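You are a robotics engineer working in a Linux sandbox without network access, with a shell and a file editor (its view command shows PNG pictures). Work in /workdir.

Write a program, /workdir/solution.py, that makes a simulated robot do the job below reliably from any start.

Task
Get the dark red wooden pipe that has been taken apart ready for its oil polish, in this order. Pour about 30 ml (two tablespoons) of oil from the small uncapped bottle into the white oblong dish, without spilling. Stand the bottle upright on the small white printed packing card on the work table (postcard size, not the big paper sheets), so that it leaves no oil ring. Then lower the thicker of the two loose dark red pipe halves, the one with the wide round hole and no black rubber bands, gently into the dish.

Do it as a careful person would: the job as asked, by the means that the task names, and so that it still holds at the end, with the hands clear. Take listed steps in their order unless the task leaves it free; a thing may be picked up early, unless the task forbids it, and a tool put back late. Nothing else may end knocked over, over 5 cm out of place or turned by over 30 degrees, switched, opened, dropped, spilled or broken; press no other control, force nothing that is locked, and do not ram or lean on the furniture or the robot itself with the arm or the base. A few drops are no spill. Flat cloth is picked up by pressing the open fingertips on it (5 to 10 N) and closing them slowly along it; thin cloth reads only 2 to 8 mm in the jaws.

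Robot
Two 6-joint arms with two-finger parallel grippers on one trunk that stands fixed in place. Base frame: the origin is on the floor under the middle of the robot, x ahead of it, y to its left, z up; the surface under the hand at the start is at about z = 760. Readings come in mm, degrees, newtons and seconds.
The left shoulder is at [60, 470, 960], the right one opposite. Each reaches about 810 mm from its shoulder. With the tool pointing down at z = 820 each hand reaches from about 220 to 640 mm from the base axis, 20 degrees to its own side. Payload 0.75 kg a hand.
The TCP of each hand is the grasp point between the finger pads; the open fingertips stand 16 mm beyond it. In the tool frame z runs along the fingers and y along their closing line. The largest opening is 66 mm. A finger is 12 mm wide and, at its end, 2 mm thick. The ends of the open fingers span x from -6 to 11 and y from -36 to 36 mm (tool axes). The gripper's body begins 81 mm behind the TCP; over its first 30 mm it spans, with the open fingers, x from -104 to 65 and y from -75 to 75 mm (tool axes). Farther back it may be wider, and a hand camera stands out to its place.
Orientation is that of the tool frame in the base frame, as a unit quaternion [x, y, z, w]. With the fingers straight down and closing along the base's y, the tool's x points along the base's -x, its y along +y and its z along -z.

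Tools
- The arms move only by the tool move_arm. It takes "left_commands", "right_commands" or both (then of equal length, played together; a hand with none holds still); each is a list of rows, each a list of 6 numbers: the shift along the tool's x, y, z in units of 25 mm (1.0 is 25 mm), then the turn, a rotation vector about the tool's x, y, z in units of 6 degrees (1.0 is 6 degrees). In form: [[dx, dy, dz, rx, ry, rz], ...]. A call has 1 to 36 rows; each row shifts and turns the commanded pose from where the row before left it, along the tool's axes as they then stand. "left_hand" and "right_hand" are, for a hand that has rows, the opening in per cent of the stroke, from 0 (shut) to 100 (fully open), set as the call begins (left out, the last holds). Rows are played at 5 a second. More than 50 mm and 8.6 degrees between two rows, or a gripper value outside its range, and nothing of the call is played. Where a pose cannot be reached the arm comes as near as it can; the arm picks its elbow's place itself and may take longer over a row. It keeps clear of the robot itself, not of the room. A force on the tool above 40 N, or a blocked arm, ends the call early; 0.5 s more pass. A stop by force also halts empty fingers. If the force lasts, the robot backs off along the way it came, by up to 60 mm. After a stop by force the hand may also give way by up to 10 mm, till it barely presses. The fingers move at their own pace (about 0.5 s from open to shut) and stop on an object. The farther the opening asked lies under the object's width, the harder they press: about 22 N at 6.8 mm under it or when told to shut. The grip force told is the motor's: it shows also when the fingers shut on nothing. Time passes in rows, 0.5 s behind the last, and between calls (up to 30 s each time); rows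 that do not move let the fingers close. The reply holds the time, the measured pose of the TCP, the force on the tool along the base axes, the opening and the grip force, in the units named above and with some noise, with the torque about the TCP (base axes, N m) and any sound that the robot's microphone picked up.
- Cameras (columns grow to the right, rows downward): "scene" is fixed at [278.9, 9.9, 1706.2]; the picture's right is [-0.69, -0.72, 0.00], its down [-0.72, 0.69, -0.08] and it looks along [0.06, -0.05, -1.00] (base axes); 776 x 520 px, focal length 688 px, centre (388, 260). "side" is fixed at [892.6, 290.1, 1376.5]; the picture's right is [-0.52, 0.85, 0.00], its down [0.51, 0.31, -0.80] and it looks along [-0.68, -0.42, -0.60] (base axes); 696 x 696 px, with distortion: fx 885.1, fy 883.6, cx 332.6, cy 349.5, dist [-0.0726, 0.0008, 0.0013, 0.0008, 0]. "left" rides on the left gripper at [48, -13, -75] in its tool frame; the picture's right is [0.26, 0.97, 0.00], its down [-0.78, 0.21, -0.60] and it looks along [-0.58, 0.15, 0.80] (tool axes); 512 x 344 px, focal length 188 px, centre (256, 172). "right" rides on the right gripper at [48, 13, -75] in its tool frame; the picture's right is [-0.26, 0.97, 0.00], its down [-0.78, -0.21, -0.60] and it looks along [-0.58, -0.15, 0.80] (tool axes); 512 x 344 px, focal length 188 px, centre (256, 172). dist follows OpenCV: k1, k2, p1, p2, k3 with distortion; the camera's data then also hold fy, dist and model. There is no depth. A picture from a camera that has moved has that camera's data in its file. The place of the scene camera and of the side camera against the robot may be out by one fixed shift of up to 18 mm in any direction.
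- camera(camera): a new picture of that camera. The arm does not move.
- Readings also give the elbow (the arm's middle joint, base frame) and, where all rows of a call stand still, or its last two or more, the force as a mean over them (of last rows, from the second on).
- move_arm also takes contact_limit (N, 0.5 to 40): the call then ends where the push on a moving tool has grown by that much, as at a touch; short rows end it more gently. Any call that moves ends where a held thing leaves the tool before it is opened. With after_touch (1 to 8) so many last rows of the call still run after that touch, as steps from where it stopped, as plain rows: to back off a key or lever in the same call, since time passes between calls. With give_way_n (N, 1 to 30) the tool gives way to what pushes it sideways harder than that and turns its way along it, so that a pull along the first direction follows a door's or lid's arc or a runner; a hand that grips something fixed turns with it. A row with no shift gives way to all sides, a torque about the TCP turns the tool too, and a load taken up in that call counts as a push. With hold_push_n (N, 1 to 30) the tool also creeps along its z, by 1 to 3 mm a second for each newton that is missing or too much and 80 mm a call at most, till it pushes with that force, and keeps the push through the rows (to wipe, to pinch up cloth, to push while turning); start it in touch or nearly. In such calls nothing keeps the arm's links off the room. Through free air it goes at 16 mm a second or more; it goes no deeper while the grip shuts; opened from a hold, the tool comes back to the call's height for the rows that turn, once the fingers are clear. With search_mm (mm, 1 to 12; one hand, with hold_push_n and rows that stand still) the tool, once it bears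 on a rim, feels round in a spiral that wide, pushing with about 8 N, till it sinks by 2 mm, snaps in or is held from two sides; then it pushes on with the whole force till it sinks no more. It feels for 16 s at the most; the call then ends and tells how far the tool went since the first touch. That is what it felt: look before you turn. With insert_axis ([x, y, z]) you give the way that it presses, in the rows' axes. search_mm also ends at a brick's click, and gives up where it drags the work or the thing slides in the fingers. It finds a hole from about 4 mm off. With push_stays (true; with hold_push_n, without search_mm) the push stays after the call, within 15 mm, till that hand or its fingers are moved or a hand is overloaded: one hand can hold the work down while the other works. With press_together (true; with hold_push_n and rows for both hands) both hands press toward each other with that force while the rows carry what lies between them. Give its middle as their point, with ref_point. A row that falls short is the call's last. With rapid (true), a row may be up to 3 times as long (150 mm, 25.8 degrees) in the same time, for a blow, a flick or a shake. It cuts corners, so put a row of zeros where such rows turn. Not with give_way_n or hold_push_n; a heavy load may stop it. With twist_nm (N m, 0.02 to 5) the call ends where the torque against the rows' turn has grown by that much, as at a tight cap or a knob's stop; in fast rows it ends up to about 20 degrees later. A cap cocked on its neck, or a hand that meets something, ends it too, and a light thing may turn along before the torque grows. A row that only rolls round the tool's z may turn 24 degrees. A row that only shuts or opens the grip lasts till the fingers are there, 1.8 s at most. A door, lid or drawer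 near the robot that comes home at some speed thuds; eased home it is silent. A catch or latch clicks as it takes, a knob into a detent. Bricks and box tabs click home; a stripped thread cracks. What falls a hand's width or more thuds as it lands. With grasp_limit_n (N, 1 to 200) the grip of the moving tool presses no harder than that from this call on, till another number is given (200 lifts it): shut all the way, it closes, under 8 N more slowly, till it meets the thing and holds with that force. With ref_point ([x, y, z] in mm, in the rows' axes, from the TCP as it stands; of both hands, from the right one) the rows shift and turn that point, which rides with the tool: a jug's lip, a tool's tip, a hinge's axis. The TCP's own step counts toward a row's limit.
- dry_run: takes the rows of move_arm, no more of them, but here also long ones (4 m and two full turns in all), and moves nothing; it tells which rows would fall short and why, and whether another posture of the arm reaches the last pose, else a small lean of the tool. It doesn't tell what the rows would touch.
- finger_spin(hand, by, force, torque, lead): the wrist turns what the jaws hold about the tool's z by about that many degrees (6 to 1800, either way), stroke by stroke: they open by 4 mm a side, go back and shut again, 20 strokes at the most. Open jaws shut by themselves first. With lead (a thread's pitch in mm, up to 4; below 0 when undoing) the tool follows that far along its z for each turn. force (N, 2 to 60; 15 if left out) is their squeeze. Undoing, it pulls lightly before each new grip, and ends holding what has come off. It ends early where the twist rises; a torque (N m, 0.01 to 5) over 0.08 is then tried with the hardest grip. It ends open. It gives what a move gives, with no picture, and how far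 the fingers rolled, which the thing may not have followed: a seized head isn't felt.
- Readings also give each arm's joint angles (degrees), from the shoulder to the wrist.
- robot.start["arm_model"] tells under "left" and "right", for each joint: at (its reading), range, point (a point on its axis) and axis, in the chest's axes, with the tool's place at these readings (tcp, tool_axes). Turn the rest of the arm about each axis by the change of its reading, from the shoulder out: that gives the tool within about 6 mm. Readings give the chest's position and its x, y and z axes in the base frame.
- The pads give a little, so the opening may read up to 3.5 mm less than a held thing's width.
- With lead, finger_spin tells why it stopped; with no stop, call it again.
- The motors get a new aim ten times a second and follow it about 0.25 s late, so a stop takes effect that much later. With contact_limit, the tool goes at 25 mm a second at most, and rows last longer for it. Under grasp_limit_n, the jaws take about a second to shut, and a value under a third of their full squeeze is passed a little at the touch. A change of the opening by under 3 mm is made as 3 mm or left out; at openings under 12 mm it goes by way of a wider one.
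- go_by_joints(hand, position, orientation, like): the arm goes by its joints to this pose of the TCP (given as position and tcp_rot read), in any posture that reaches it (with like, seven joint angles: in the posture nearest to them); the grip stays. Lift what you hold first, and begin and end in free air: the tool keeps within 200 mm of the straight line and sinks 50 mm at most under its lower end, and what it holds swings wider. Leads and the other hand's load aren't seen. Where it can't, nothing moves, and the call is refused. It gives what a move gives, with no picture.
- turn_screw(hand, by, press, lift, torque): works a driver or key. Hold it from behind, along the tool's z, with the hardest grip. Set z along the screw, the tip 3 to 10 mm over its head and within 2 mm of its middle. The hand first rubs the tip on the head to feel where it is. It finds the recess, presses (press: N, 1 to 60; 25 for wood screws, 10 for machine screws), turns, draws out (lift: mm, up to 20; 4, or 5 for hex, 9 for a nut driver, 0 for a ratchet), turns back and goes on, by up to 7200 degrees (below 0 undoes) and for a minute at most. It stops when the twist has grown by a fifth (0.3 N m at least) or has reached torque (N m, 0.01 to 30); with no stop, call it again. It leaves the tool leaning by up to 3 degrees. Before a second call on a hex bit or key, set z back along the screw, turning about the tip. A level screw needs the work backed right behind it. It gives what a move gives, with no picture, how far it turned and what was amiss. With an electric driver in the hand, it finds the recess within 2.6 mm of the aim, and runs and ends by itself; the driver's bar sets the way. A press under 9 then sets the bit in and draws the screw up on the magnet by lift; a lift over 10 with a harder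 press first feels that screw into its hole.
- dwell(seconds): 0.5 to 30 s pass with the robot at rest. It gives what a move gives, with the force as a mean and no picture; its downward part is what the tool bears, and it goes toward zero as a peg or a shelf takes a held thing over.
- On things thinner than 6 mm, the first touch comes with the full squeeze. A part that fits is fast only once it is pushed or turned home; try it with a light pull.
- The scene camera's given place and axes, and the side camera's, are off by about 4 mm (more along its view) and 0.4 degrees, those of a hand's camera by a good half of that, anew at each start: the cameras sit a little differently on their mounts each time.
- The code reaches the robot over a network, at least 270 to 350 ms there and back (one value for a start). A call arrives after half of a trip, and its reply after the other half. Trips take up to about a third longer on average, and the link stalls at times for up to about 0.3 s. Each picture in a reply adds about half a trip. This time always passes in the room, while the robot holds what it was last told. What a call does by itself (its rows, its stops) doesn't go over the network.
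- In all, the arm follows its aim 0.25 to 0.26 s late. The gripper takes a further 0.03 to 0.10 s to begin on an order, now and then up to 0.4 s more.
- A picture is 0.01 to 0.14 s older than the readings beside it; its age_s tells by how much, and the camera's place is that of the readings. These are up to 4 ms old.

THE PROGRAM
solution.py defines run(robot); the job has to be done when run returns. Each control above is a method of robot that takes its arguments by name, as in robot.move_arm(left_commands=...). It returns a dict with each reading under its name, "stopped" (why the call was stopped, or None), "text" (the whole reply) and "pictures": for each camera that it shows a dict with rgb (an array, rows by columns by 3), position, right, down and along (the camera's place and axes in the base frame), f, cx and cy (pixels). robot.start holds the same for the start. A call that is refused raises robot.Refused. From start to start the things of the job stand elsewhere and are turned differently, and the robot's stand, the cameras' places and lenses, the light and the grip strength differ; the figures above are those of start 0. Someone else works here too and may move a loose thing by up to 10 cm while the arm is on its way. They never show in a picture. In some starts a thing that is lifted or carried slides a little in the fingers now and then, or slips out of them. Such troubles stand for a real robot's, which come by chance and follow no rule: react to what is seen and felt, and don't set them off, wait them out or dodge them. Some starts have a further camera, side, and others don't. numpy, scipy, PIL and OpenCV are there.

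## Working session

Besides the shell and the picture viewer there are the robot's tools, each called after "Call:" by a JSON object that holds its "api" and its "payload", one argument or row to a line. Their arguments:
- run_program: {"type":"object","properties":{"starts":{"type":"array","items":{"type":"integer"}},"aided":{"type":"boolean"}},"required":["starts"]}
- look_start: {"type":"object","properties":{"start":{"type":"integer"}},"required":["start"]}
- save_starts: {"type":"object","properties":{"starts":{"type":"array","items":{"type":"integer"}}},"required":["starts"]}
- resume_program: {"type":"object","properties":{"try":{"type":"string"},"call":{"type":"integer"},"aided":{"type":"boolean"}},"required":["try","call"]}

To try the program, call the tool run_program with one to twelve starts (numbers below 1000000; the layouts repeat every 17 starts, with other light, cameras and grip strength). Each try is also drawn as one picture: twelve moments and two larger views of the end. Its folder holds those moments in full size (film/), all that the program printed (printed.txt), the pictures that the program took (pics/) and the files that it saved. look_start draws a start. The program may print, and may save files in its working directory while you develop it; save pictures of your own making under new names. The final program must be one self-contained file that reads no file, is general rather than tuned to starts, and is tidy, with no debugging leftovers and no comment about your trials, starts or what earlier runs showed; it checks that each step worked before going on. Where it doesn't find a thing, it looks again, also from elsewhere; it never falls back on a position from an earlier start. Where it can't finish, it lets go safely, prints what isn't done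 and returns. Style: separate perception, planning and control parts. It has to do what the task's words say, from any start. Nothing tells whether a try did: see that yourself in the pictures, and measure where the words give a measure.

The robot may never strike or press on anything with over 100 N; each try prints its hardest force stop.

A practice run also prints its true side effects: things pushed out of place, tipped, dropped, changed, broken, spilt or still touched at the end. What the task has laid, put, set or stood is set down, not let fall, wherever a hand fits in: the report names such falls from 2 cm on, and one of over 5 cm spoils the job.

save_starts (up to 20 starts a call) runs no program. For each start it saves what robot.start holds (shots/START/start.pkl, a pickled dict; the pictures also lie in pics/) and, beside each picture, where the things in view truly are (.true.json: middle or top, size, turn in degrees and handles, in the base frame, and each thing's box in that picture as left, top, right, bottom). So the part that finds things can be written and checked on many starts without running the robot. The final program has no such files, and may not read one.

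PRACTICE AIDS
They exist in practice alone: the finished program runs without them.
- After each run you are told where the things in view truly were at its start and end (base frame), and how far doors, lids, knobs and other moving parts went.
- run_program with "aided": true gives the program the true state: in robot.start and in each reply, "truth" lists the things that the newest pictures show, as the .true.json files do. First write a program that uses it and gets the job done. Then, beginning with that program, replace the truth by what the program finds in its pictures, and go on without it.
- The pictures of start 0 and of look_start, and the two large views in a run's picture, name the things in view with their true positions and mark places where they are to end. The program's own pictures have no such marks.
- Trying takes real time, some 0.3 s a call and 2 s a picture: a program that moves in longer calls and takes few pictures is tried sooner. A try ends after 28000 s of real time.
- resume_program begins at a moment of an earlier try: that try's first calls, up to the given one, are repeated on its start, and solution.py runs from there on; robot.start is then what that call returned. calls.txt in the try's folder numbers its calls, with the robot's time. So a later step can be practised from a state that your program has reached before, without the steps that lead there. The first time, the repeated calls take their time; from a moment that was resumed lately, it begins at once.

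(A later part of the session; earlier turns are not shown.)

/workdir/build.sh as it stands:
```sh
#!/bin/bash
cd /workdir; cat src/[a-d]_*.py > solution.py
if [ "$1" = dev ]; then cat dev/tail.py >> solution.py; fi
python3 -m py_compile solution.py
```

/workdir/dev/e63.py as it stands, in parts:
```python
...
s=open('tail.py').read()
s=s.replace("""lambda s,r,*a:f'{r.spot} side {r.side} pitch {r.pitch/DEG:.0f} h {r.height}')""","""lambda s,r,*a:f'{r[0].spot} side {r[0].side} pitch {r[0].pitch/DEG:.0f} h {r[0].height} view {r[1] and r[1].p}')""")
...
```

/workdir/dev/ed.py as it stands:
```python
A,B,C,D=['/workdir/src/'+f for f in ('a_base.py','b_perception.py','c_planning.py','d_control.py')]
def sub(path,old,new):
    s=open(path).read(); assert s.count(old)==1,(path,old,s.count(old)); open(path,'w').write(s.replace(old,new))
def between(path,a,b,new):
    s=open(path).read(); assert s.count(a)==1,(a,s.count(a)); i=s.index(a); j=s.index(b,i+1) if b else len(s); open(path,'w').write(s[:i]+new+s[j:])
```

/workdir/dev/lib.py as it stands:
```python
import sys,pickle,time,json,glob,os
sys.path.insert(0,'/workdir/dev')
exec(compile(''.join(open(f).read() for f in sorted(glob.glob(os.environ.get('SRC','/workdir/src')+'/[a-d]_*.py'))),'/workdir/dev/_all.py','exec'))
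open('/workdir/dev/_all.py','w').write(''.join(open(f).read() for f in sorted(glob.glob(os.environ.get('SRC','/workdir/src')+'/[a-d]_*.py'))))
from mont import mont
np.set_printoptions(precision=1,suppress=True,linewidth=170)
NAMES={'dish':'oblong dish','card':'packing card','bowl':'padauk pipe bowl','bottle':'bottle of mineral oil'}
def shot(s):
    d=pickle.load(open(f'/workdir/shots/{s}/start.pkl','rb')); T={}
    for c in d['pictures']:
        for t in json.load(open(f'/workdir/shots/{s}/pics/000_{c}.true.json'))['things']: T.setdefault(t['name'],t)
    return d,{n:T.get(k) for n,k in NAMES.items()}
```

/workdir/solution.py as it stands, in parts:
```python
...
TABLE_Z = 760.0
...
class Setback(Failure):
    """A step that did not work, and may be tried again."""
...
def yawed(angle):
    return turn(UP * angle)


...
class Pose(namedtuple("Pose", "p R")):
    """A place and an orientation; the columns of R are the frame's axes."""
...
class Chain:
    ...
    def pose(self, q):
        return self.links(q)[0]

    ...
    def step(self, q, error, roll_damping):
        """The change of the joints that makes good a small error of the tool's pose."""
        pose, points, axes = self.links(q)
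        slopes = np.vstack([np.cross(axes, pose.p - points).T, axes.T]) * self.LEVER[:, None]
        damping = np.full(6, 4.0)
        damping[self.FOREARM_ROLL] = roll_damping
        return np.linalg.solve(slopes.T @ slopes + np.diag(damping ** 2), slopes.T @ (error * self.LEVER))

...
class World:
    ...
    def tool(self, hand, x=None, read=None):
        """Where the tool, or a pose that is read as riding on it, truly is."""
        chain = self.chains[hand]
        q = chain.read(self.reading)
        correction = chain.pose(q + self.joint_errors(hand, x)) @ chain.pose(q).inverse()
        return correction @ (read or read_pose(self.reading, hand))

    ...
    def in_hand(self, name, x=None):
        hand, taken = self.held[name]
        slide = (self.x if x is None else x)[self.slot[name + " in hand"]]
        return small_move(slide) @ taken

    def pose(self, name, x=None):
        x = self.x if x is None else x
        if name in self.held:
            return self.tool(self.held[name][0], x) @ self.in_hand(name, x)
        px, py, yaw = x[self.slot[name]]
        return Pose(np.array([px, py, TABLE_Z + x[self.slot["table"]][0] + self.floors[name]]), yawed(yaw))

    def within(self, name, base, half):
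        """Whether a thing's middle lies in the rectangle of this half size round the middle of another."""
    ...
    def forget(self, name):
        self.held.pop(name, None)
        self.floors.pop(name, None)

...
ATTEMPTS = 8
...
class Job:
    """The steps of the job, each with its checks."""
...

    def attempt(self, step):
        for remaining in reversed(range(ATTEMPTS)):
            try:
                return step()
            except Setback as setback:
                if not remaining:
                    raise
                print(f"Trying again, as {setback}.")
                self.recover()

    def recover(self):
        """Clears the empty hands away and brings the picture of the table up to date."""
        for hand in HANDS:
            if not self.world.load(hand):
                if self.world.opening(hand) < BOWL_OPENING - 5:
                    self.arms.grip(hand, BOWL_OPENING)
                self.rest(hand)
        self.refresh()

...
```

Call:
{"api": "run_program", "payload": {
  "starts": [368,370,371,372,373,374,375,376,377,378,379,380]
}}

```text
start 368: the program ran to its end; ended at 234 s after 144 calls; force stops 0; side effects: none; picture: runs/031_start368/film.png
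truly, at the start (base frame, mm): bottle of mineral oil middle [285.0, -69.0, 821.0], turned -159.0 degrees; oblong dish middle [403.0, 95.0, 768.0], turned 86.0 degrees; packing card middle [399.0, -117.0, 761.0], turned -5.0 degrees; padauk pipe bowl middle [260.0, 40.0, 777.0], turned -90.0 degrees; padauk pipe stem middle [384.0, 131.0, 775.0], turned -100.0 degrees; pat of beeswax middle [421.0, 176.0, 768.0], turned 49.0 degrees; blue polishing cloth middle [349.0, 76.0, 772.0], its own corners [[377.0, 53.0, 767.0], [372.0, 102.0, 770.0], [325.0, 97.0, 764.0], [327.0, 49.0, 767.0]], 94% lying open; lid middle [440.0, -300.0, 767.0], turned -90.0 degrees; bloodwood pipe stem middle [579.0, 187.0, 794.0], turned -27.0 degrees; bloodwood pipe bowl middle [579.0, 187.0, 778.0], turned -27.0 degrees; rubber ring middle [593.0, 196.0, 785.0]; walnut pipe stem middle [641.0, 163.0, 795.0], turned -35.0 degrees; paper towel middle [615.0, -15.0, 760.0], its own corners [[475.0, 235.0, 761.0], [475.0, -265.0, 762.0], [755.0, -265.0, 763.0], [755.0, 235.0, 760.0]], 100% lying open; walnut pipe bowl middle [641.0, 163.0, 779.0], turned -35.0 degrees; rubber ring middle [656.0, 170.0, 785.0]; rubber ring middle [659.0, -64.0, 762.0]
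truly, at the end (base frame, mm): bottle of mineral oil middle [402.0, -116.0, 823.0], turned 154.0 degrees; oblong dish middle [403.0, 95.0, 768.0], turned 86.0 degrees; packing card middle [399.0, -117.0, 761.0], turned -5.0 degrees; padauk pipe bowl middle [404.0, 27.0, 782.0], turned -34.0 degrees; lid middle [440.0, -300.0, 767.0], turned -90.0 degrees; pat of beeswax middle [421.0, 176.0, 768.0], turned 49.0 degrees; padauk pipe stem middle [384.0, 131.0, 775.0], turned -100.0 degrees; bar of buffing compound middle [620.0, -440.0, 771.0], turned -76.0 degrees; lid middle [635.0, -325.0, 780.0], turned -78.0 degrees; bloodwood pipe stem middle [579.0, 187.0, 794.0], turned -27.0 degrees; tin of paste wax middle [635.0, -325.0, 770.0], turned -78.0 degrees; rubber ring middle [593.0, 196.0, 785.0]; left eye shield of the buffer middle [752.0, -450.0, 954.0], turned to -0.0 degrees (shut 0.0, open 95.0); bloodwood pipe bowl middle [579.0, 187.0, 778.0], turned -27.0 degrees; rubber ring middle [580.0, 170.0, 785.0]; blue polishing cloth middle [350.0, 76.0, 771.0], its own corners [[377.0, 53.0, 766.0], [371.0, 102.0, 766.0], [327.0, 97.0, 764.0], [328.0, 49.0, 767.0]], 91% lying open
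truly, parts that move: left eye shield of the buffer turns from 0 (shut) to 95 (open) degrees: -0 at the start, -0 to -0 on the way, -0 at the end
The dish holds about 30 ml of oil.
The job is done.

start 370: the program ran to its end; ended at 257 s after 147 calls; force stops 0; side effects: none; picture: runs/031_start370/film.png
truly, at the start (base frame, mm): bottle of mineral oil middle [363.0, -163.0, 821.0], turned -30.0 degrees; oblong dish middle [435.0, 10.0, 768.0], turned -90.0 degrees; packing card middle [454.0, -179.0, 761.0], turned -90.0 degrees; padauk pipe bowl middle [324.0, 54.0, 777.0], turned 151.0 degrees; blue polishing cloth middle [487.0, 32.0, 772.0], its own corners [[458.0, 53.0, 767.0], [467.0, 5.0, 770.0], [513.0, 13.0, 764.0], [508.0, 61.0, 767.0]], 94% lying open; padauk pipe stem middle [457.0, -25.0, 775.0], turned 84.0 degrees; pat of beeswax middle [422.0, -72.0, 768.0], turned -127.0 degrees; bloodwood pipe stem middle [629.0, 137.0, 794.0], turned -27.0 degrees; rubber ring middle [630.0, 120.0, 785.0]; bloodwood pipe bowl middle [629.0, 137.0, 778.0], turned -27.0 degrees; walnut pipe stem middle [691.0, 113.0, 795.0], turned -35.0 degrees; walnut pipe bowl middle [691.0, 113.0, 779.0], turned -35.0 degrees; lid middle [490.0, -350.0, 767.0], turned -90.0 degrees; paper towel middle [665.0, -65.0, 760.0], its own corners [[525.0, 185.0, 761.0], [525.0, -315.0, 762.0], [805.0, -315.0, 763.0], [805.0, 185.0, 760.0]], 100% lying open; order list middle [706.0, 168.0, 761.0], its own corners [[560.0, 267.0, 760.0], [574.0, 52.0, 761.0], [852.0, 69.0, 760.0], [838.0, 285.0, 760.0]], 100% lying open; maple pipe stem middle [736.0, 94.0, 794.0], turned -28.0 degrees
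truly, at the end (base frame, mm): bottle of mineral oil middle [450.0, -178.0, 823.0], turned -34.0 degrees; oblong dish middle [435.0, 10.0, 768.0], turned -90.0 degrees; packing card middle [454.0, -179.0, 761.0], turned -90.0 degrees; padauk pipe bowl middle [432.0, 75.0, 782.0], turned 0.0 degrees; lid middle [490.0, -350.0, 767.0], turned -90.0 degrees; lid middle [685.0, -375.0, 780.0], turned -78.0 degrees; pat of beeswax middle [422.0, -72.0, 768.0], turned -127.0 degrees; bar of buffing compound middle [670.0, -490.0, 771.0], turned -76.0 degrees
The dish holds about 31 ml of oil.
The job is done.

start 371: the program ran to its end; ended at 264 s after 166 calls; force stops 0; side effects: none; picture: runs/031_start371/film.png
truly, at the start (base frame, mm): bottle of mineral oil middle [340.0, -125.0, 821.0], turned -69.0 degrees; oblong dish middle [426.0, 92.0, 768.0], turned 86.0 degrees; packing card middle [433.0, -136.0, 761.0], turned -77.0 degrees; padauk pipe bowl middle [310.0, 90.0, 777.0], turned -90.0 degrees; padauk pipe stem middle [406.0, 128.0, 775.0], turned -100.0 degrees; pat of beeswax middle [444.0, 173.0, 768.0], turned 49.0 degrees; blue polishing cloth middle [372.0, 73.0, 772.0], its own corners [[400.0, 50.0, 767.0], [395.0, 99.0, 770.0], [348.0, 94.0, 764.0], [350.0, 45.0, 767.0]], 93% lying open; lid middle [490.0, -250.0, 767.0], turned -90.0 degrees; bloodwood pipe stem middle [629.0, 237.0, 794.0], turned -27.0 degrees; bloodwood pipe bowl middle [629.0, 237.0, 778.0], turned -27.0 degrees; walnut pipe stem middle [691.0, 213.0, 795.0], turned -35.0 degrees; walnut pipe bowl middle [691.0, 213.0, 779.0], turned -35.0 degrees
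truly, at the end (base frame, mm): bottle of mineral oil middle [435.0, -134.0, 823.0], turned -66.0 degrees; oblong dish middle [426.0, 92.0, 768.0], turned 87.0 degrees; packing card middle [433.0, -136.0, 761.0], turned -77.0 degrees; padauk pipe bowl middle [439.0, 56.0, 782.0], turned -4.0 degrees; lid middle [490.0, -250.0, 767.0], turned -90.0 degrees; pat of beeswax middle [444.0, 173.0, 768.0], turned 49.0 degrees; padauk pipe stem middle [406.0, 128.0, 775.0], turned -100.0 degrees; blue polishing cloth middle [373.0, 73.0, 771.0], its own corners [[400.0, 50.0, 766.0], [394.0, 99.0, 766.0], [350.0, 93.0, 764.0], [351.0, 45.0, 767.0]], 92% lying open; bar of buffing compound middle [670.0, -390.0, 771.0], turned -76.0 degrees
Trying again, as the bottle slipped out of the fingers.
The dish holds about 30 ml of oil.
The job is done.

start 372: the program ran to its end; ended at 241 s after 144 calls; force stops 0; side effects: none; picture: runs/031_start372/film.png
truly, at the start (base frame, mm): bottle of mineral oil middle [328.0, -99.0, 821.0], turned 62.0 degrees; oblong dish middle [426.0, 106.0, 768.0], turned -87.0 degrees; packing card middle [439.0, -102.0, 761.0], turned 100.0 degrees; padauk pipe bowl middle [302.0, 130.0, 777.0], turned 68.0 degrees; pat of beeswax middle [417.0, 24.0, 768.0], turned -125.0 degrees; lid middle [490.0, -250.0, 767.0], turned -90.0 degrees; padauk pipe stem middle [449.0, 72.0, 775.0], turned 86.0 degrees; blue polishing cloth middle [477.0, 131.0, 772.0], its own corners [[447.0, 150.0, 767.0], [458.0, 103.0, 770.0], [503.0, 112.0, 764.0], [497.0, 160.0, 767.0]], 94% lying open; paper towel middle [665.0, 35.0, 760.0], its own corners [[525.0, 285.0, 761.0], [525.0, -215.0, 762.0], [805.0, -215.0, 763.0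], [805.0, 285.0, 760.0]], 100% lying open; lid middle [685.0, -275.0, 780.0], turned -78.0 degrees; tin of paste wax middle [685.0, -275.0, 770.0], turned -78.0 degrees
truly, at the end (base frame, mm): bottle of mineral oil middle [440.0, -100.0, 823.0], turned 40.0 degrees; oblong dish middle [426.0, 106.0, 768.0], turned -87.0 degrees; packing card middle [439.0, -102.0, 761.0], turned 100.0 degrees; padauk pipe bowl middle [418.0, 166.0, 782.0], turned 2.0 degrees; lid middle [490.0, -250.0, 767.0], turned -90.0 degrees; blue polishing cloth middle [477.0, 131.0, 771.0], its own corners [[447.0, 150.0, 766.0], [459.0, 103.0, 766.0], [502.0, 113.0, 764.0], [495.0, 160.0, 767.0]], 92% lying open; bloodwood pipe stem middle [629.0, 237.0, 794.0], turned -27.0 degrees; bloodwood pipe bowl middle [629.0, 237.0, 778.0], turned -27.0 degrees; rubber ring middle [630.0, 220.0, 785.0]; padauk pipe stem middle [449.0, 72.0, 775.0], turned 86.0 degrees; bar of buffing compound middle [670.0, -390.0, 771.0], turned -76.0 degrees
The dish holds about 31 ml of oil.
The job is done.

start 373: the program ran to its end; ended at 257 s after 146 calls; force stops 0; side effects: none; picture: runs/031_start373/film.png
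truly, at the start (base frame, mm): bottle of mineral oil middle [338.0, -104.0, 821.0], turned 23.0 degrees; oblong dish middle [435.0, 110.0, 768.0], turned -90.0 degrees; packing card middle [457.0, -107.0, 761.0], turned -57.0 degrees; padauk pipe bowl middle [302.0, 181.0, 777.0], turned -102.0 degrees; pat of beeswax middle [422.0, 28.0, 768.0], turned -127.0 degrees; padauk pipe stem middle [457.0, 75.0, 775.0], turned 84.0 degrees; blue polishing cloth middle [487.0, 132.0, 772.0], its own corners [[458.0, 153.0, 767.0], [467.0, 105.0, 770.0], [513.0, 113.0, 764.0], [508.0, 161.0, 767.0]], 94% lying open; lid middle [490.0, -250.0, 767.0], turned -90.0 degrees
truly, at the end (base frame, mm): bottle of mineral oil middle [459.0, -106.0, 823.0], turned 4.0 degrees; oblong dish middle [435.0, 110.0, 768.0], turned -90.0 degrees; packing card middle [457.0, -107.0, 761.0], turned -57.0 degrees; padauk pipe bowl middle [427.0, 175.0, 782.0], turned 165.0 degrees; lid middle [490.0, -250.0, 767.0], turned -90.0 degrees; blue polishing cloth middle [487.0, 133.0, 771.0], its own corners [[458.0, 153.0, 766.0], [468.0, 105.0, 766.0], [511.0, 113.0, 764.0], [507.0, 161.0, 767.0]], 92% lying open; bloodwood pipe stem middle [629.0, 237.0, 794.0], turned -27.0 degrees; bar of buffing compound middle [670.0, -390.0, 771.0], turned -76.0 degrees; bloodwood pipe bowl middle [629.0, 237.0, 778.0], turned -27.0 degrees; rubber ring middle [630.0, 220.0, 785.0]; padauk pipe stem middle [457.0, 76.0, 775.0], turned 84.0 degrees
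The dish holds about 30 ml of oil.
The job is done.

start 374: the program ran to its end; ended at 252 s after 150 calls; force stops 0; side effects: none; picture: runs/031_start374/film.png
truly, at the start (base frame, mm): bottle of mineral oil middle [369.0, -146.0, 821.0], turned -111.0 degrees; oblong dish middle [494.0, 74.0, 768.0], turned 97.0 degrees; packing card middle [477.0, -131.0, 761.0], turned -72.0 degrees; padauk pipe bowl middle [360.0, 40.0, 777.0], turned -90.0 degrees; padauk pipe stem middle [468.0, 106.0, 775.0], turned -90.0 degrees; pat of beeswax middle [497.0, 157.0, 768.0], turned 59.0 degrees; blue polishing cloth middle [445.0, 46.0, 772.0], its own corners [[476.0, 28.0, 767.0], [462.0, 75.0, 770.0], [417.0, 62.0, 764.0], [427.0, 15.0, 767.0]], 95% lying open; bloodwood pipe stem middle [679.0, 187.0, 794.0], turned -27.0 degrees; rubber ring middle [680.0, 170.0, 785.0]; bloodwood pipe bowl middle [679.0, 187.0, 778.0], turned -27.0 degrees; lid middle [540.0, -300.0, 767.0], turned -90.0 degrees; walnut pipe stem middle [741.0, 163.0, 795.0], turned -35.0 degrees; rubber ring middle [740.0, 147.0, 785.0]; walnut pipe bowl middle [741.0, 163.0, 779.0], turned -35.0 degrees; order list middle [756.0, 218.0, 761.0], its own corners [[610.0, 317.0, 760.0], [624.0, 101.0, 761.0], [902.0, 119.0, 760.0], [888.0, 335.0, 760.0]], 100% lying open; paper towel middle [715.0, -15.0, 760.0], its own corners [[575.0, 235.0, 761.0], [575.0, -265.0, 762.0], [855.0, -265.0, 763.0], [855.0, 235.0, 760.0]], 100% lying open
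truly, at the end (base frame, mm): bottle of mineral oil middle [478.0, -131.0, 823.0], turned -121.0 degrees; oblong dish middle [494.0, 74.0, 768.0], turned 97.0 degrees; packing card middle [477.0, -131.0, 761.0], turned -72.0 degrees; padauk pipe bowl middle [505.0, 9.0, 782.0], turned -39.0 degrees; lid middle [540.0, -300.0, 767.0], turned -90.0 degrees; pat of beeswax middle [497.0, 157.0, 768.0], turned 59.0 degrees; padauk pipe stem middle [468.0, 106.0, 775.0], turned -90.0 degrees
The dish holds about 30 ml of oil.
The job is done.

start 375: the program ran to its end; ended at 249 s after 140 calls; force stops 0; side effects: none; picture: runs/031_start375/film.png
truly, at the start (base frame, mm): bottle of mineral oil middle [348.0, -78.0, 821.0], turned -72.0 degrees; oblong dish middle [402.0, 112.0, 768.0], turned -90.0 degrees; packing card middle [455.0, -76.0, 761.0], turned 2.0 degrees; padauk pipe bowl middle [310.0, 90.0, 777.0], turned -90.0 degrees; pat of beeswax middle [389.0, 30.0, 768.0], turned -128.0 degrees; padauk pipe stem middle [424.0, 77.0, 775.0], turned 83.0 degrees; blue polishing cloth middle [454.0, 134.0, 772.0], its own corners [[425.0, 155.0, 767.0], [434.0, 107.0, 770.0], [480.0, 115.0, 764.0], [475.0, 163.0, 767.0]], 93% lying open; lid middle [490.0, -250.0, 767.0], turned -90.0 degrees; bloodwood pipe stem middle [629.0, 237.0, 794.0], turned -27.0 degrees
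truly, at the end (base frame, mm): bottle of mineral oil middle [456.0, -73.0, 823.0], turned -81.0 degrees; oblong dish middle [402.0, 112.0, 768.0], turned -90.0 degrees; packing card middle [455.0, -76.0, 761.0], turned 2.0 degrees; padauk pipe bowl middle [398.0, 184.0, 782.0], turned 150.0 degrees; lid middle [490.0, -250.0, 767.0], turned -90.0 degrees; blue polishing cloth middle [454.0, 134.0, 771.0], its own corners [[425.0, 155.0, 766.0], [435.0, 107.0, 766.0], [478.0, 115.0, 764.0], [474.0, 163.0, 767.0]], 90% lying open; bloodwood pipe stem middle [629.0, 237.0, 794.0], turned -27.0 degrees; padauk pipe stem middle [424.0, 77.0, 775.0], turned 83.0 degrees; rubber ring middle [643.0, 246.0, 785.0]; bloodwood pipe bowl middle [629.0, 237.0, 778.0], turned -27.0 degrees; bar of buffing compound middle [670.0, -390.0, 771.0], turned -76.0 degrees
The dish holds about 29 ml of oil.
The job is done.

start 376: the program ran to its end; ended at 249 s after 147 calls; force stops 0; side effects: none; picture: runs/031_start376/film.png
truly, at the start (base frame, mm): bottle of mineral oil middle [396.0, -61.0, 821.0], turned 159.0 degrees; oblong dish middle [435.0, 110.0, 768.0], turned -90.0 degrees; packing card middle [479.0, -111.0, 761.0], turned -84.0 degrees; padauk pipe bowl middle [303.0, 154.0, 777.0], turned 161.0 degrees; pat of beeswax middle [422.0, 28.0, 768.0], turned -127.0 degrees; padauk pipe stem middle [457.0, 75.0, 775.0], turned 84.0 degrees; lid middle [490.0, -250.0, 767.0], turned -90.0 degrees; blue polishing cloth middle [487.0, 132.0, 772.0], its own corners [[458.0, 153.0, 767.0], [467.0, 105.0, 770.0], [513.0, 113.0, 764.0], [508.0, 161.0, 767.0]], 94% lying open; bloodwood pipe stem middle [629.0, 237.0, 794.0], turned -27.0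 degrees; rubber ring middle [630.0, 220.0, 785.0]; bloodwood pipe bowl middle [629.0, 237.0, 778.0], turned -27.0 degrees; paper towel middle [665.0, 35.0, 760.0], its own corners [[525.0, 285.0, 761.0], [525.0, -215.0, 762.0], [805.0, -215.0, 763.0], [805.0, 285.0, 760.0]], 100% lying open
truly, at the end (base frame, mm): bottle of mineral oil middle [480.0, -112.0, 823.0], turned 146.0 degrees; oblong dish middle [435.0, 110.0, 768.0], turned -90.0 degrees; packing card middle [479.0, -111.0, 761.0], turned -83.0 degrees; padauk pipe bowl middle [432.0, 175.0, 782.0], turned 136.0 degrees; lid middle [490.0, -250.0, 767.0], turned -90.0 degrees; blue polishing cloth middle [487.0, 132.0, 771.0], its own corners [[458.0, 153.0, 766.0], [468.0, 105.0, 766.0], [511.0, 113.0, 764.0], [507.0, 161.0, 767.0]], 91% lying open; bloodwood pipe stem middle [629.0, 237.0, 794.0], turned -27.0 degrees; bloodwood pipe bowl middle [629.0, 237.0, 778.0], turned -27.0 degrees; rubber ring middle [630.0, 220.0, 785.0]; padauk pipe stem middle [457.0, 75.0, 775.0], turned 84.0 degrees; bar of buffing compound middle [670.0, -390.0, 771.0], turned -76.0 degrees
The dish holds about 29 ml of oil.
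The job is done.

start 377: the program ran to its end; ended at 253 s after 149 calls; force stops 0; side effects: none; picture: runs/031_start377/film.png
truly, at the start (base frame, mm): bottle of mineral oil middle [395.0, -150.0, 821.0], turned -90.0 degrees; oblong dish middle [485.0, 60.0, 768.0], turned -90.0 degrees; packing card middle [515.0, -160.0, 761.0], turned -90.0 degrees; padauk pipe bowl middle [360.0, 40.0, 777.0], turned -90.0 degrees; pat of beeswax middle [472.0, -22.0, 768.0], turned -127.0 degrees; padauk pipe stem middle [507.0, 25.0, 775.0], turned 84.0 degrees; lid middle [540.0, -300.0, 767.0], turned -90.0 degrees; blue polishing cloth middle [537.0, 82.0, 772.0], its own corners [[508.0, 103.0, 767.0], [517.0, 55.0, 770.0], [563.0, 63.0, 764.0], [558.0, 111.0, 767.0]], 94% lying open
truly, at the end (base frame, mm): bottle of mineral oil middle [516.0, -159.0, 823.0], turned -101.0 degrees; oblong dish middle [485.0, 60.0, 768.0], turned -90.0 degrees; packing card middle [515.0, -160.0, 761.0], turned -90.0 degrees; padauk pipe bowl middle [479.0, 125.0, 782.0], turned 165.0 degrees; lid middle [540.0, -300.0, 767.0], turned -90.0 degrees
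The dish holds about 31 ml of oil.
The job is done.

start 378: the program ran to its end; ended at 252 s after 147 calls; force stops 0; side effects: none; picture: runs/031_start378/film.png
truly, at the start (base frame, mm): bottle of mineral oil middle [295.0, -150.0, 821.0], turned -90.0 degrees; oblong dish middle [385.0, 60.0, 768.0], turned -90.0 degrees; packing card middle [415.0, -160.0, 761.0], turned -90.0 degrees; padauk pipe bowl middle [260.0, 40.0, 777.0], turned -90.0 degrees; blue polishing cloth middle [437.0, 82.0, 772.0], its own corners [[408.0, 103.0, 767.0], [417.0, 55.0, 770.0], [463.0, 63.0, 764.0], [458.0, 111.0, 767.0]], 94% lying open; padauk pipe stem middle [407.0, 25.0, 775.0], turned 84.0 degrees; bloodwood pipe stem middle [579.0, 187.0, 794.0], turned -27.0 degrees; rubber ring middle [580.0, 170.0, 785.0]; bloodwood pipe bowl middle [579.0, 187.0, 778.0], turned -27.0 degrees; pat of beeswax middle [372.0, -22.0, 768.0], turned -127.0 degrees; walnut pipe stem middle [641.0, 163.0, 795.0], turned -35.0 degrees; rubber ring middle [640.0, 147.0, 785.0]; walnut pipe bowl middle [641.0, 163.0, 779.0], turned -35.0 degrees; lid middle [440.0, -300.0, 767.0], turned -90.0 degrees; order list middle [656.0, 218.0, 761.0], its own corners [[510.0, 317.0, 760.0], [524.0, 102.0, 761.0], [802.0, 119.0, 760.0], [788.0, 335.0, 760.0]], 100% lying open; maple pipe stem middle [686.0, 144.0, 794.0], turned -28.0 degrees
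truly, at the end (base frame, mm): bottle of mineral oil middle [416.0, -166.0, 823.0], turned -140.0 degrees; oblong dish middle [385.0, 60.0, 768.0], turned -90.0 degrees; packing card middle [415.0, -160.0, 761.0], turned -90.0 degrees; padauk pipe bowl middle [381.0, 126.0, 782.0], turned 120.0 degrees; lid middle [440.0, -300.0, 767.0], turned -90.0 degrees; bar of buffing compound middle [620.0, -440.0, 771.0], turned -76.0 degrees; lid middle [635.0, -325.0, 780.0], turned -78.0 degrees; bloodwood pipe stem middle [579.0, 187.0, 794.0], turned -27.0 degrees; tin of paste wax middle [635.0, -325.0, 770.0], turned -78.0 degrees; bloodwood pipe bowl middle [579.0, 187.0, 778.0], turned -27.0 degrees; rubber ring middle [580.0, 170.0, 785.0]; left eye shield of the buffer middle [752.0, -450.0, 954.0], turned to -0.0 degrees (shut 0.0, open 95.0); oak pipe stem middle [665.0, 425.0, 776.0], turned 7.0 degrees; blue polishing cloth middle [437.0, 82.0, 771.0], its own corners [[408.0, 103.0, 766.0], [418.0, 55.0, 766.0], [461.0, 63.0, 763.0], [457.0, 111.0, 767.0]], 91% lying open; oak pipe bowl middle [677.0, 475.0, 782.0], turned 3.0 degrees; yellow rag middle [601.0, -586.0, 762.0], its own corners [[531.0, -533.0, 762.0], [546.0, -654.0, 761.0], [667.0, -635.0, 765.0], [648.0, -517.0, 763.0]], 95% lying open
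truly, parts that move: left eye shield of the buffer turns from 0 (shut) to 95 (open) degrees: -0 at the start, -0 to -0 on the way, -0 at the end
The dish holds about 30 ml of oil.
The job is done.

start 379: the program ran to its end; ended at 264 s after 149 calls; force stops 0; side effects: none; picture: runs/031_start379/film.png
truly, at the start (base frame, mm): bottle of mineral oil middle [345.0, -150.0, 821.0], turned -90.0 degrees; oblong dish middle [435.0, 60.0, 768.0], turned -90.0 degrees; packing card middle [465.0, -160.0, 761.0], turned -90.0 degrees; padauk pipe bowl middle [310.0, 40.0, 777.0], turned -90.0 degrees; pat of beeswax middle [422.0, -22.0, 768.0], turned -127.0 degrees; padauk pipe stem middle [457.0, 26.0, 775.0], turned 84.0 degrees; blue polishing cloth middle [487.0, 82.0, 772.0], its own corners [[458.0, 103.0, 767.0], [467.0, 55.0, 770.0], [513.0, 63.0, 764.0], [508.0, 111.0, 767.0]], 94% lying open; lid middle [490.0, -300.0, 767.0], turned -90.0 degrees; bloodwood pipe stem middle [629.0, 187.0, 794.0], turned -27.0 degrees
truly, at the end (base frame, mm): bottle of mineral oil middle [467.0, -161.0, 823.0], turned -113.0 degrees; oblong dish middle [435.0, 60.0, 768.0], turned -90.0 degrees; packing card middle [465.0, -160.0, 761.0], turned -90.0 degrees; padauk pipe bowl middle [434.0, 127.0, 782.0], turned 149.0 degrees; lid middle [490.0, -300.0, 767.0], turned -90.0 degrees; bloodwood pipe stem middle [629.0, 187.0, 794.0], turned -27.0 degrees; bar of buffing compound middle [670.0, -440.0, 771.0], turned -76.0 degrees; blue polishing cloth middle [487.0, 82.0, 771.0], its own corners [[458.0, 103.0, 766.0], [468.0, 55.0, 766.0], [511.0, 63.0, 763.0], [507.0, 111.0, 767.0]], 91% lying open; lid middle [685.0, -325.0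, 780.0], turned -78.0 degrees; bloodwood pipe bowl middle [629.0, 187.0, 778.0], turned -27.0 degrees
The dish holds about 30 ml of oil.
The job is done.

start 380: the program ran to its end; ended at 248 s after 149 calls; force stops 0; side effects: none; picture: runs/031_start380/film.png
truly, at the start (base frame, mm): bottle of mineral oil middle [295.0, -150.0, 821.0], turned -90.0 degrees; oblong dish middle [385.0, 60.0, 768.0], turned -90.0 degrees; packing card middle [415.0, -160.0, 761.0], turned -90.0 degrees; padauk pipe bowl middle [260.0, 40.0, 777.0], turned -90.0 degrees; blue polishing cloth middle [437.0, 82.0, 772.0], its own corners [[408.0, 103.0, 767.0], [417.0, 55.0, 770.0], [463.0, 63.0, 764.0], [458.0, 111.0, 767.0]], 94% lying open; padauk pipe stem middle [407.0, 26.0, 775.0], turned 84.0 degrees; pat of beeswax middle [372.0, -22.0, 768.0], turned -127.0 degrees; bloodwood pipe stem middle [579.0, 187.0, 794.0], turned -27.0 degrees; rubber ring middle [580.0, 170.0, 785.0]; bloodwood pipe bowl middle [579.0, 187.0, 778.0], turned -27.0 degrees; walnut pipe stem middle [641.0, 163.0, 795.0], turned -35.0 degrees; lid middle [440.0, -300.0, 767.0], turned -90.0 degrees; walnut pipe bowl middle [641.0, 163.0, 779.0], turned -35.0 degrees; paper towel middle [615.0, -15.0, 760.0], its own corners [[475.0, 235.0, 761.0], [475.0, -265.0, 762.0], [755.0, -265.0, 763.0], [755.0, 235.0, 760.0]], 100% lying open; maple pipe stem middle [686.0, 145.0, 794.0], turned -28.0 degrees; order list middle [656.0, 218.0, 761.0], its own corners [[510.0, 317.0, 760.0], [524.0, 102.0, 761.0], [802.0, 120.0, 760.0], [788.0, 335.0, 760.0]], 100% lying open
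truly, at the end (base frame, mm): bottle of mineral oil middle [419.0, -160.0, 823.0], turned -139.0 degrees; oblong dish middle [385.0, 60.0, 768.0], turned -90.0 degrees; packing card middle [415.0, -160.0, 761.0], turned -90.0 degrees; padauk pipe bowl middle [384.0, 127.0, 782.0], turned 150.0 degrees; lid middle [440.0, -300.0, 767.0], turned -90.0 degrees; bar of buffing compound middle [620.0, -440.0, 771.0], turned -76.0 degrees; bloodwood pipe stem middle [579.0, 187.0, 794.0], turned -27.0 degrees; lid middle [635.0, -325.0, 780.0], turned -78.0 degrees; tin of paste wax middle [635.0, -325.0, 770.0], turned -78.0 degrees; bloodwood pipe bowl middle [579.0, 187.0, 778.0], turned -27.0 degrees; rubber ring middle [580.0, 170.0, 785.0]; left eye shield of the buffer middle [752.0, -450.0, 954.0], turned to -0.0 degrees (shut 0.0, open 95.0); blue polishing cloth middle [437.0, 82.0, 771.0], its own corners [[408.0, 103.0, 766.0], [418.0, 55.0, 766.0], [461.0, 63.0, 763.0], [457.0, 111.0, 767.0]], 91% lying open; yellow rag middle [601.0, -586.0, 762.0], its own corners [[531.0, -532.0, 762.0], [546.0, -654.0, 761.0], [667.0, -635.0, 765.0], [649.0, -517.0, 763.0]], 95% lying open
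truly, parts that move: left eye shield of the buffer turns from 0 (shut) to 95 (open) degrees: -0 at the start, -0 to -0 on the way, -0 at the end
The dish holds about 29 ml of oil.
The job is done.
```

```bash
cd /workdir/dev; cat level2.py | head -50; cat level.py | head -60; python3 level2.py ../runs/031_* 2>&1 | tail -3
```

```text
"""replays runs and stores, for each picture of the upright held bottle, the eye in the bottle's frame"""
from replay import *
instrument(open('/dev/null','w')); old=World.follow
for run in sys.argv[1:]:
    L=[]
    def follow(s,p,name):
        r=old(s,p,name)
        if name=='bottle' and s.pose(name).R[2,2]>.998: e=s.pose(name).inverse()@s.eye(p); L.append((p.n,(e.p,e.R),True))
        return r
    World.follow=follow
    f=Fake(run); j=Job(f)
    try: j.attempt(j.survey); j.attempt(j.pour_oil); j.attempt(j.stand_bottle)
    except End: pass
    L.append((L[0][0],L[0][1],False)); L.append((L[-2][0],L[-2][1],False))
    pickle.dump(L,open(glob.glob(f'/workdir/runs/{run}*')[0]+'/levels.pkl','wb')); print(run,[l[0] for l in L],flush=True)
"""unrolled wall of the held bottle before and after the pour"""
from lib import *
ims={}
for d in sorted(sum((glob.glob(f'/workdir/runs/{r}*') for r in sys.argv[1:]),[])):
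    if not os.path.exists(d+'/levels.pkl'): continue
    st,rec=pickle.load(open(d+'/log.pkl','rb')); L=pickle.load(open(d+'/levels.pkl','rb')); best=[]
    def view(l):
        m,k,r=rec[l[0]-1]; data=r['pictures'][k['camera']]; p=Picture(k['camera'],data); eye=Pose(*l[1])
        def grid(a,h): a=bearing(eye.p)+a; return p.project(eye,np.stack(np.broadcast_arrays(21.4*np.cos(a)[None],21.4*np.sin(a)[None],h[:,None]),-1)).astype(np.float32)
        a=np.linspace(-1.2,1.2,25); y=np.nan_to_num(p.sample('yellowness',grid(a,np.arange(24,29.)))).mean(0)>.6
        return y.sum(),(np.clip(np.median(a[y]),-.8,.8) if y.any() else 0),data,grid,eye
    own=view([l for l in L if not l[2]][0])[0]<5
    pair=[l for l in L if l[2]==own]
    for l in (pair[0],pair[-1]):
        _,mid,data,grid,eye=view(l)
        im=cv2.remap(np.ascontiguousarray(data['rgb'][:,:,::-1]),grid(mid+np.linspace(-.6,.6,130),np.arange(72,15,-.125)),None,cv2.INTER_CUBIC)
        im=np.ascontiguousarray(np.clip(im*1.2,0,255).astype(np.uint8))
        for z in range(20,70,5): y=int((72-z)*8); cv2.line(im,(20,y),(130,y),(255,0,0)) if z%10==0 else cv2.line(im,(55,y),(75,y),(255,0,0)); cv2.putText(im,str(z),(1,y+4),0,.4,(255,0,0))
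        ims[d.split('start')[1]+f' e{eye.p[2]:.0f} #{l[0]}']=im
mont(list(ims.values()),min(14,len(ims)),'/workdir/viz/a.png',None,list(ims))
../runs/031_start379 [31, 33, 39, 41, 92, 99, 100, 102, 31, 102]
The dish holds about 29 ml of oil.
../runs/031_start380 [31, 33, 39, 41, 93, 100, 101, 103, 31, 103]
```

View /workdir/runs/031_start371/film.png

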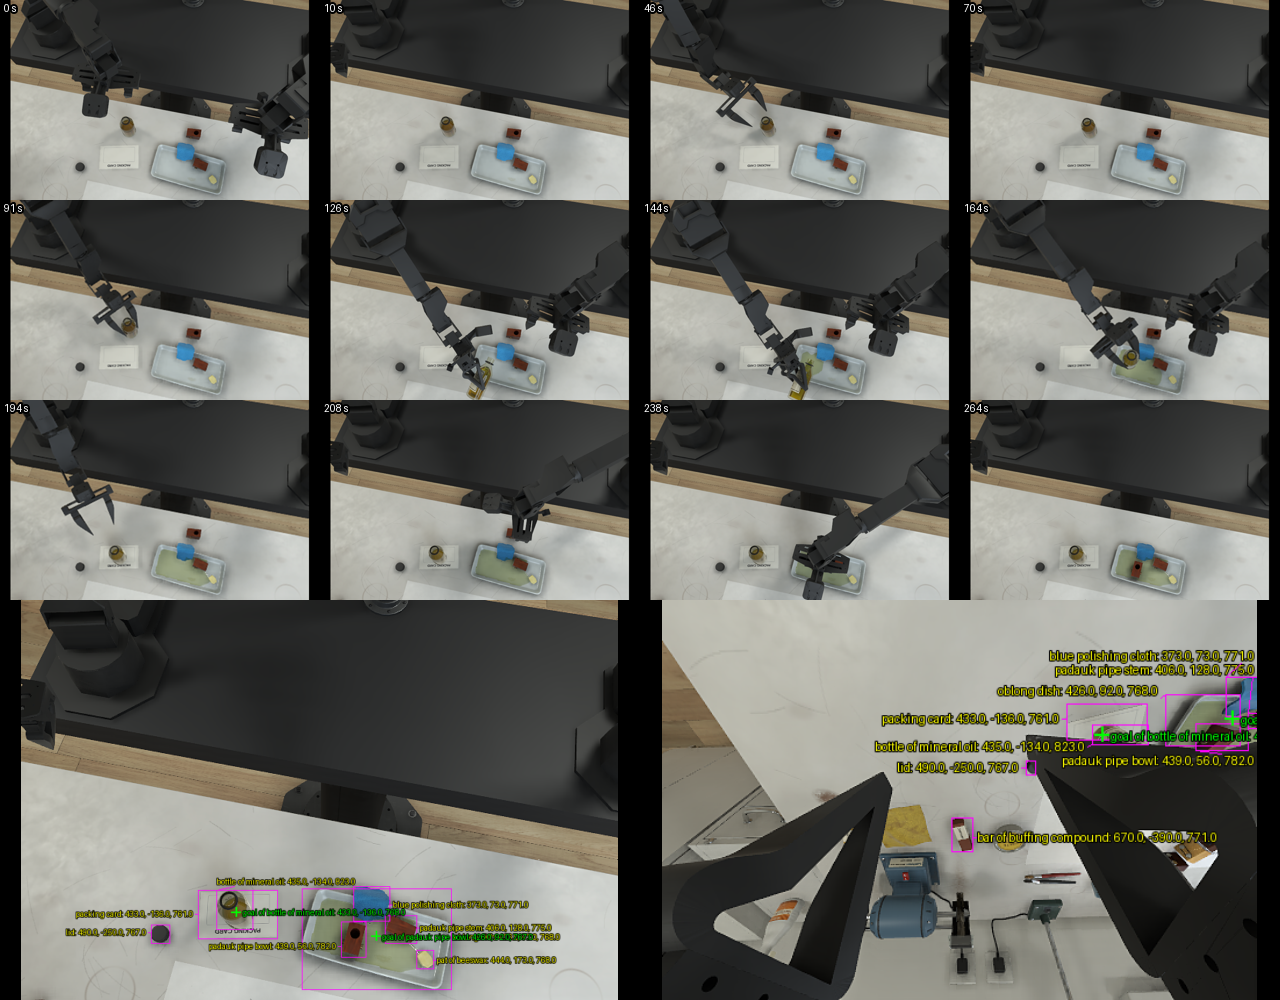

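```bash
cd /workdir/dev; python3 level2.py 031_start368 031_start370 031_start371 031_start372 031_start373 031_start374 031_start375 031_start376 031_start377 031_start378 031_start379 031_start380 2>&1 | grep -v "dish holds" | cut -c1-100; python3 level.py 031_
```

```text
031_start368 [31, 33, 39, 41, 91, 98, 99, 101, 31, 101]
031_start370 [31, 33, 39, 41, 92, 99, 100, 102, 31, 102]
Trying again, as the bottle slipped out of the fingers.
031_start371 [31, 51, 53, 59, 61, 111, 117, 118, 120, 31, 120]
031_start372 [31, 33, 39, 41, 91, 97, 98, 100, 31, 100]
031_start373 [32, 34, 40, 42, 93, 99, 100, 102, 32, 102]
031_start374 [34, 36, 42, 44, 95, 102, 103, 105, 34, 105]
031_start375 [31, 33, 39, 41, 85, 91, 92, 94, 31, 94]
031_start376 [31, 33, 39, 41, 91, 97, 98, 100, 31, 100]
031_start377 [31, 33, 39, 41, 94, 101, 102, 104, 31, 104]
031_start378 [31, 33, 39, 41, 92, 99, 100, 102, 31, 102]
031_start379 [31, 33, 39, 41, 92, 99, 100, 102, 31, 102]
031_start380 [31, 33, 39, 41, 93, 100, 101, 103, 31, 103]
```

View /workdir/viz/a.png

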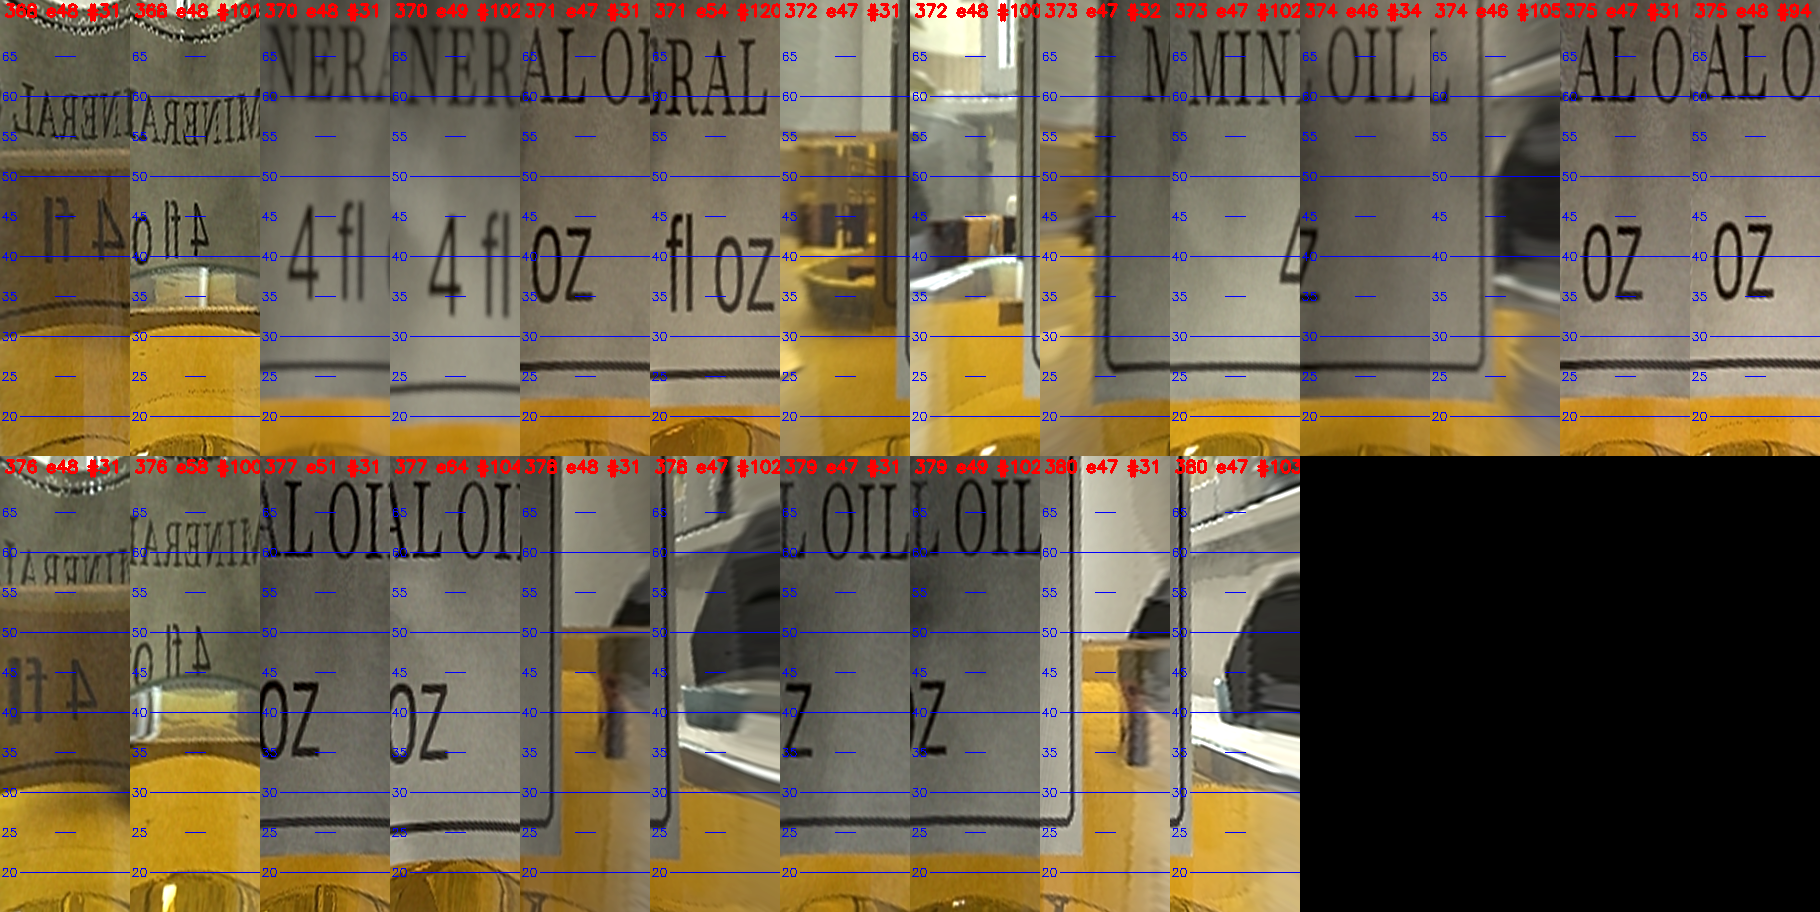

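```bash
cd /workdir/dev; cat inject.py; cat drop.py; cat replay.py
```

```text
# ---- dev: false beliefs
_done=set(); _rng=[None]
def _shove(job,name,key):
    if key in _done: return
    _done.add(key); w=job.world
    if _rng[0] is None: _rng[0]=np.random.default_rng(int(job.robot.start['pictures']['scene']['rgb'].astype(np.int64).sum()))
    r=_rng[0]
    for _ in range(200):
        d=r.choice([16,25,40,60,95]); a=r.uniform(0,2*np.pi); s=np.array([d*np.cos(a),d*np.sin(a),0]); p=w.pose(name).p+s
        far=all(np.linalg.norm(p[:2]-w.pose(o).p[:2])>{'dish':135,'card':110}.get(o if o=='dish' else name,75) for o in w.floors if o!=name and not {o,name}=={'card','bottle'})
        if far and 250<p[0]<500: break
    else: s=np.array([-16.,0,0])
    s[2]=r.uniform(-15,15)*DEG
    w.x[w.slot[name]]+=s; print('SHOVE',key,s[:2].round(),round(s[2]/DEG))
_pick=Job.pick
def pick(s,name,grip):
    if name not in _done:
        _shove(s,name,name); grip=s.planner.bottle_grip(s.floor) if name=='bottle' else s.planner.bowl_grip(s.floor)
    _pick(s,name,grip)
    if name=='bowl': _shove(s,'dish','dish2')
Job.pick=pick
_gauge=Job.gauge
def gauge(s,c):
    r=_gauge(s,c)
    if not s.tipped: _shove(s,'dish','dish1')
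    return r
Job.gauge=gauge
_sb=Job.stand_bottle
def sb(s): _shove(s,'card','card'); _sb(s)
Job.stand_bottle=sb


_go=Job.go
def go(s,hand,tool):
    if s.world.load(hand)=='bowl' and 'drop' not in _done:
        _done.add('drop'); share=_rng[0].choice([0.05,0.3,0.9]); q=s.world.joints(hand); goal=s.planner.route(hand,s.planner.reach(hand,tool))[0]
        s.arms.follow(hand,[q+share*(goal-q)],CAREFUL); print('DROP at',share)
        s.robot.move_arm(**{hand+'_commands':[[0.]*6]*3,hand+'_hand':50}); s.robot.move_arm(**{hand+'_commands':[[0.]*6]*3,hand+'_hand':0})
    _go(s,hand,tool)
Job.go=go
"""replay a recorded run; draws the fit of the pictures whose call numbers are given"""
from lib import *
import lib
exec(open('/workdir/dev/tail.py').read().split('def run(robot)')[0])
class End(BaseException): pass
class Fake:
    class Refused(Exception): pass
    def __init__(s,run,stop=1e9):
        s.start,s.rec=pickle.load(open(glob.glob(f'/workdir/runs/{run}*/log.pkl')[0],'rb')); s.log=[]; s.stop=stop
    def __getattr__(s,n):
        def f(**k):
            if len(s.log)>=min(s.stop,len(s.rec)): raise End()
            m,kk,r=s.rec[len(s.log)]
            if m!=n or k.get('camera')!=kk.get('camera'): print('DIVERGED at',len(s.log)+1,n,k.get('camera'),'vs',m,kk.get('camera')); raise End()
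            s.log.append(0); return r
        return f
def overlay(w,pic,rgb,z=2,names=None):
    im=cv2.resize(np.ascontiguousarray(rgb[:,:,::-1]),None,fx=z,fy=z,interpolation=cv2.INTER_CUBIC); eye=w.eye(pic)
    for n in names or SHAPES:
        if not w.knows(n): continue
        pose=w.pose(n); hid=pic.shadow(eye,w.screens(pic.camera,n))
        for e in SHAPES[n](pose.inverse().apply(eye.p)):
            e=e._replace(points=pose.apply(e.points),along=e.along@pose.R.T,outward=e.outward@pose.R.T); px=pic.project(eye,e.points)
            nr,sc,s,pl=pic.edge_peaks(eye,e,3); ok=((s>.25)&(np.abs(pl)<1.3*np.maximum(1,.7*sc)[:,None])).any(1)
            for u,g,h in zip(px,ok,pic.sample(hid,px)):
                if h==h: cv2.circle(im,tuple(np.rint((u+.5)*z*8-4).astype(int)),9,(255,120,0) if h>.5 else (0,200,0) if g else (0,0,255),-1,cv2.LINE_AA,3)
    return im
def records(run): return pickle.load(open(glob.glob(f'/workdir/runs/{run}*/log.pkl')[0],'rb'))
if __name__=='__main__':
    want=list(map(int,sys.argv[2:])); f=Fake(sys.argv[1],max(want)); ims={}
    instrument(open('/tmp/replay.txt','w')); old=World.observe
    def observe(s,p,names,**k):
        r=old(s,p,names,**k)
        if getattr(p,'n',0) in want: ims[p.n]=overlay(s,p,f.rec[p.n-1][2]['pictures'][p.camera]['rgb'])
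        return r
    World.observe=observe
    try: Job(f).do()
    except End: pass
    mont(list(ims.values()),2,'/workdir/viz/a.png',900,list(ims))
```

```bash
cd /workdir/dev; cat > e82.py <<'EOF'
from ed import *
sub(B,'''    def pose(self, name, x=None):
        x = self.x if x is None else x
        if name in self.held:
            return self.tool(self.held[name][0], x) @ self.in_hand(name, x)
        px, py, yaw = x[self.slot[name]]
        return Pose(np.array([px, py, TABLE_Z + x[self.slot["table"]][0] + self.floors[name]]), yawed(yaw))
''','''    def pose(self, name, x=None):
        """Where a thing is, or where it last stood if it has been lost."""
        x = self.x if x is None else x
        if name in self.held:
            return self.tool(self.held[name][0], x) @ self.in_hand(name, x)
        px, py, yaw = x[self.slot[name]]
        return Pose(np.array([px, py, TABLE_Z + x[self.slot["table"]][0] + self.floors.get(name, 0.0)]), yawed(yaw))
''')
between(D,'    def attempt(self, step):','    def recover(self):','''    def attempt(self, step):
        for number in range(1, ATTEMPTS + 1):
            try:
                if number > 1:
                    self.recover()
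                return step()
            except Setback as setback:
                if number == ATTEMPTS:
                    raise
                print(f"Trying again, as {setback}.")

''')
EOF
python3 e82.py; cat > midpour.py <<'EOF'


# ---- dev: the dish is missed once in mid pour
_n=[0]; _gauge=Job.gauge
def gauge(s,c):
    r=_gauge(s,c)
    if s.tipped and _n[0]==0 and s.oil>[0.0,6,14,22][int(s.robot.start['pictures']['scene']['rgb'].astype(np.int64).sum())%4]:
        _n[0]=1; print('MISSED at',round(s.oil,1)); s.world.forget('dish'); raise Setback('the dish is no longer where it was')
    return r
Job.gauge=gauge
EOF
cd ..; ./build.sh dev; cat dev/midpour.py >> solution.py; python3 -m py_compile solution.py
```

```text
(no output)
```

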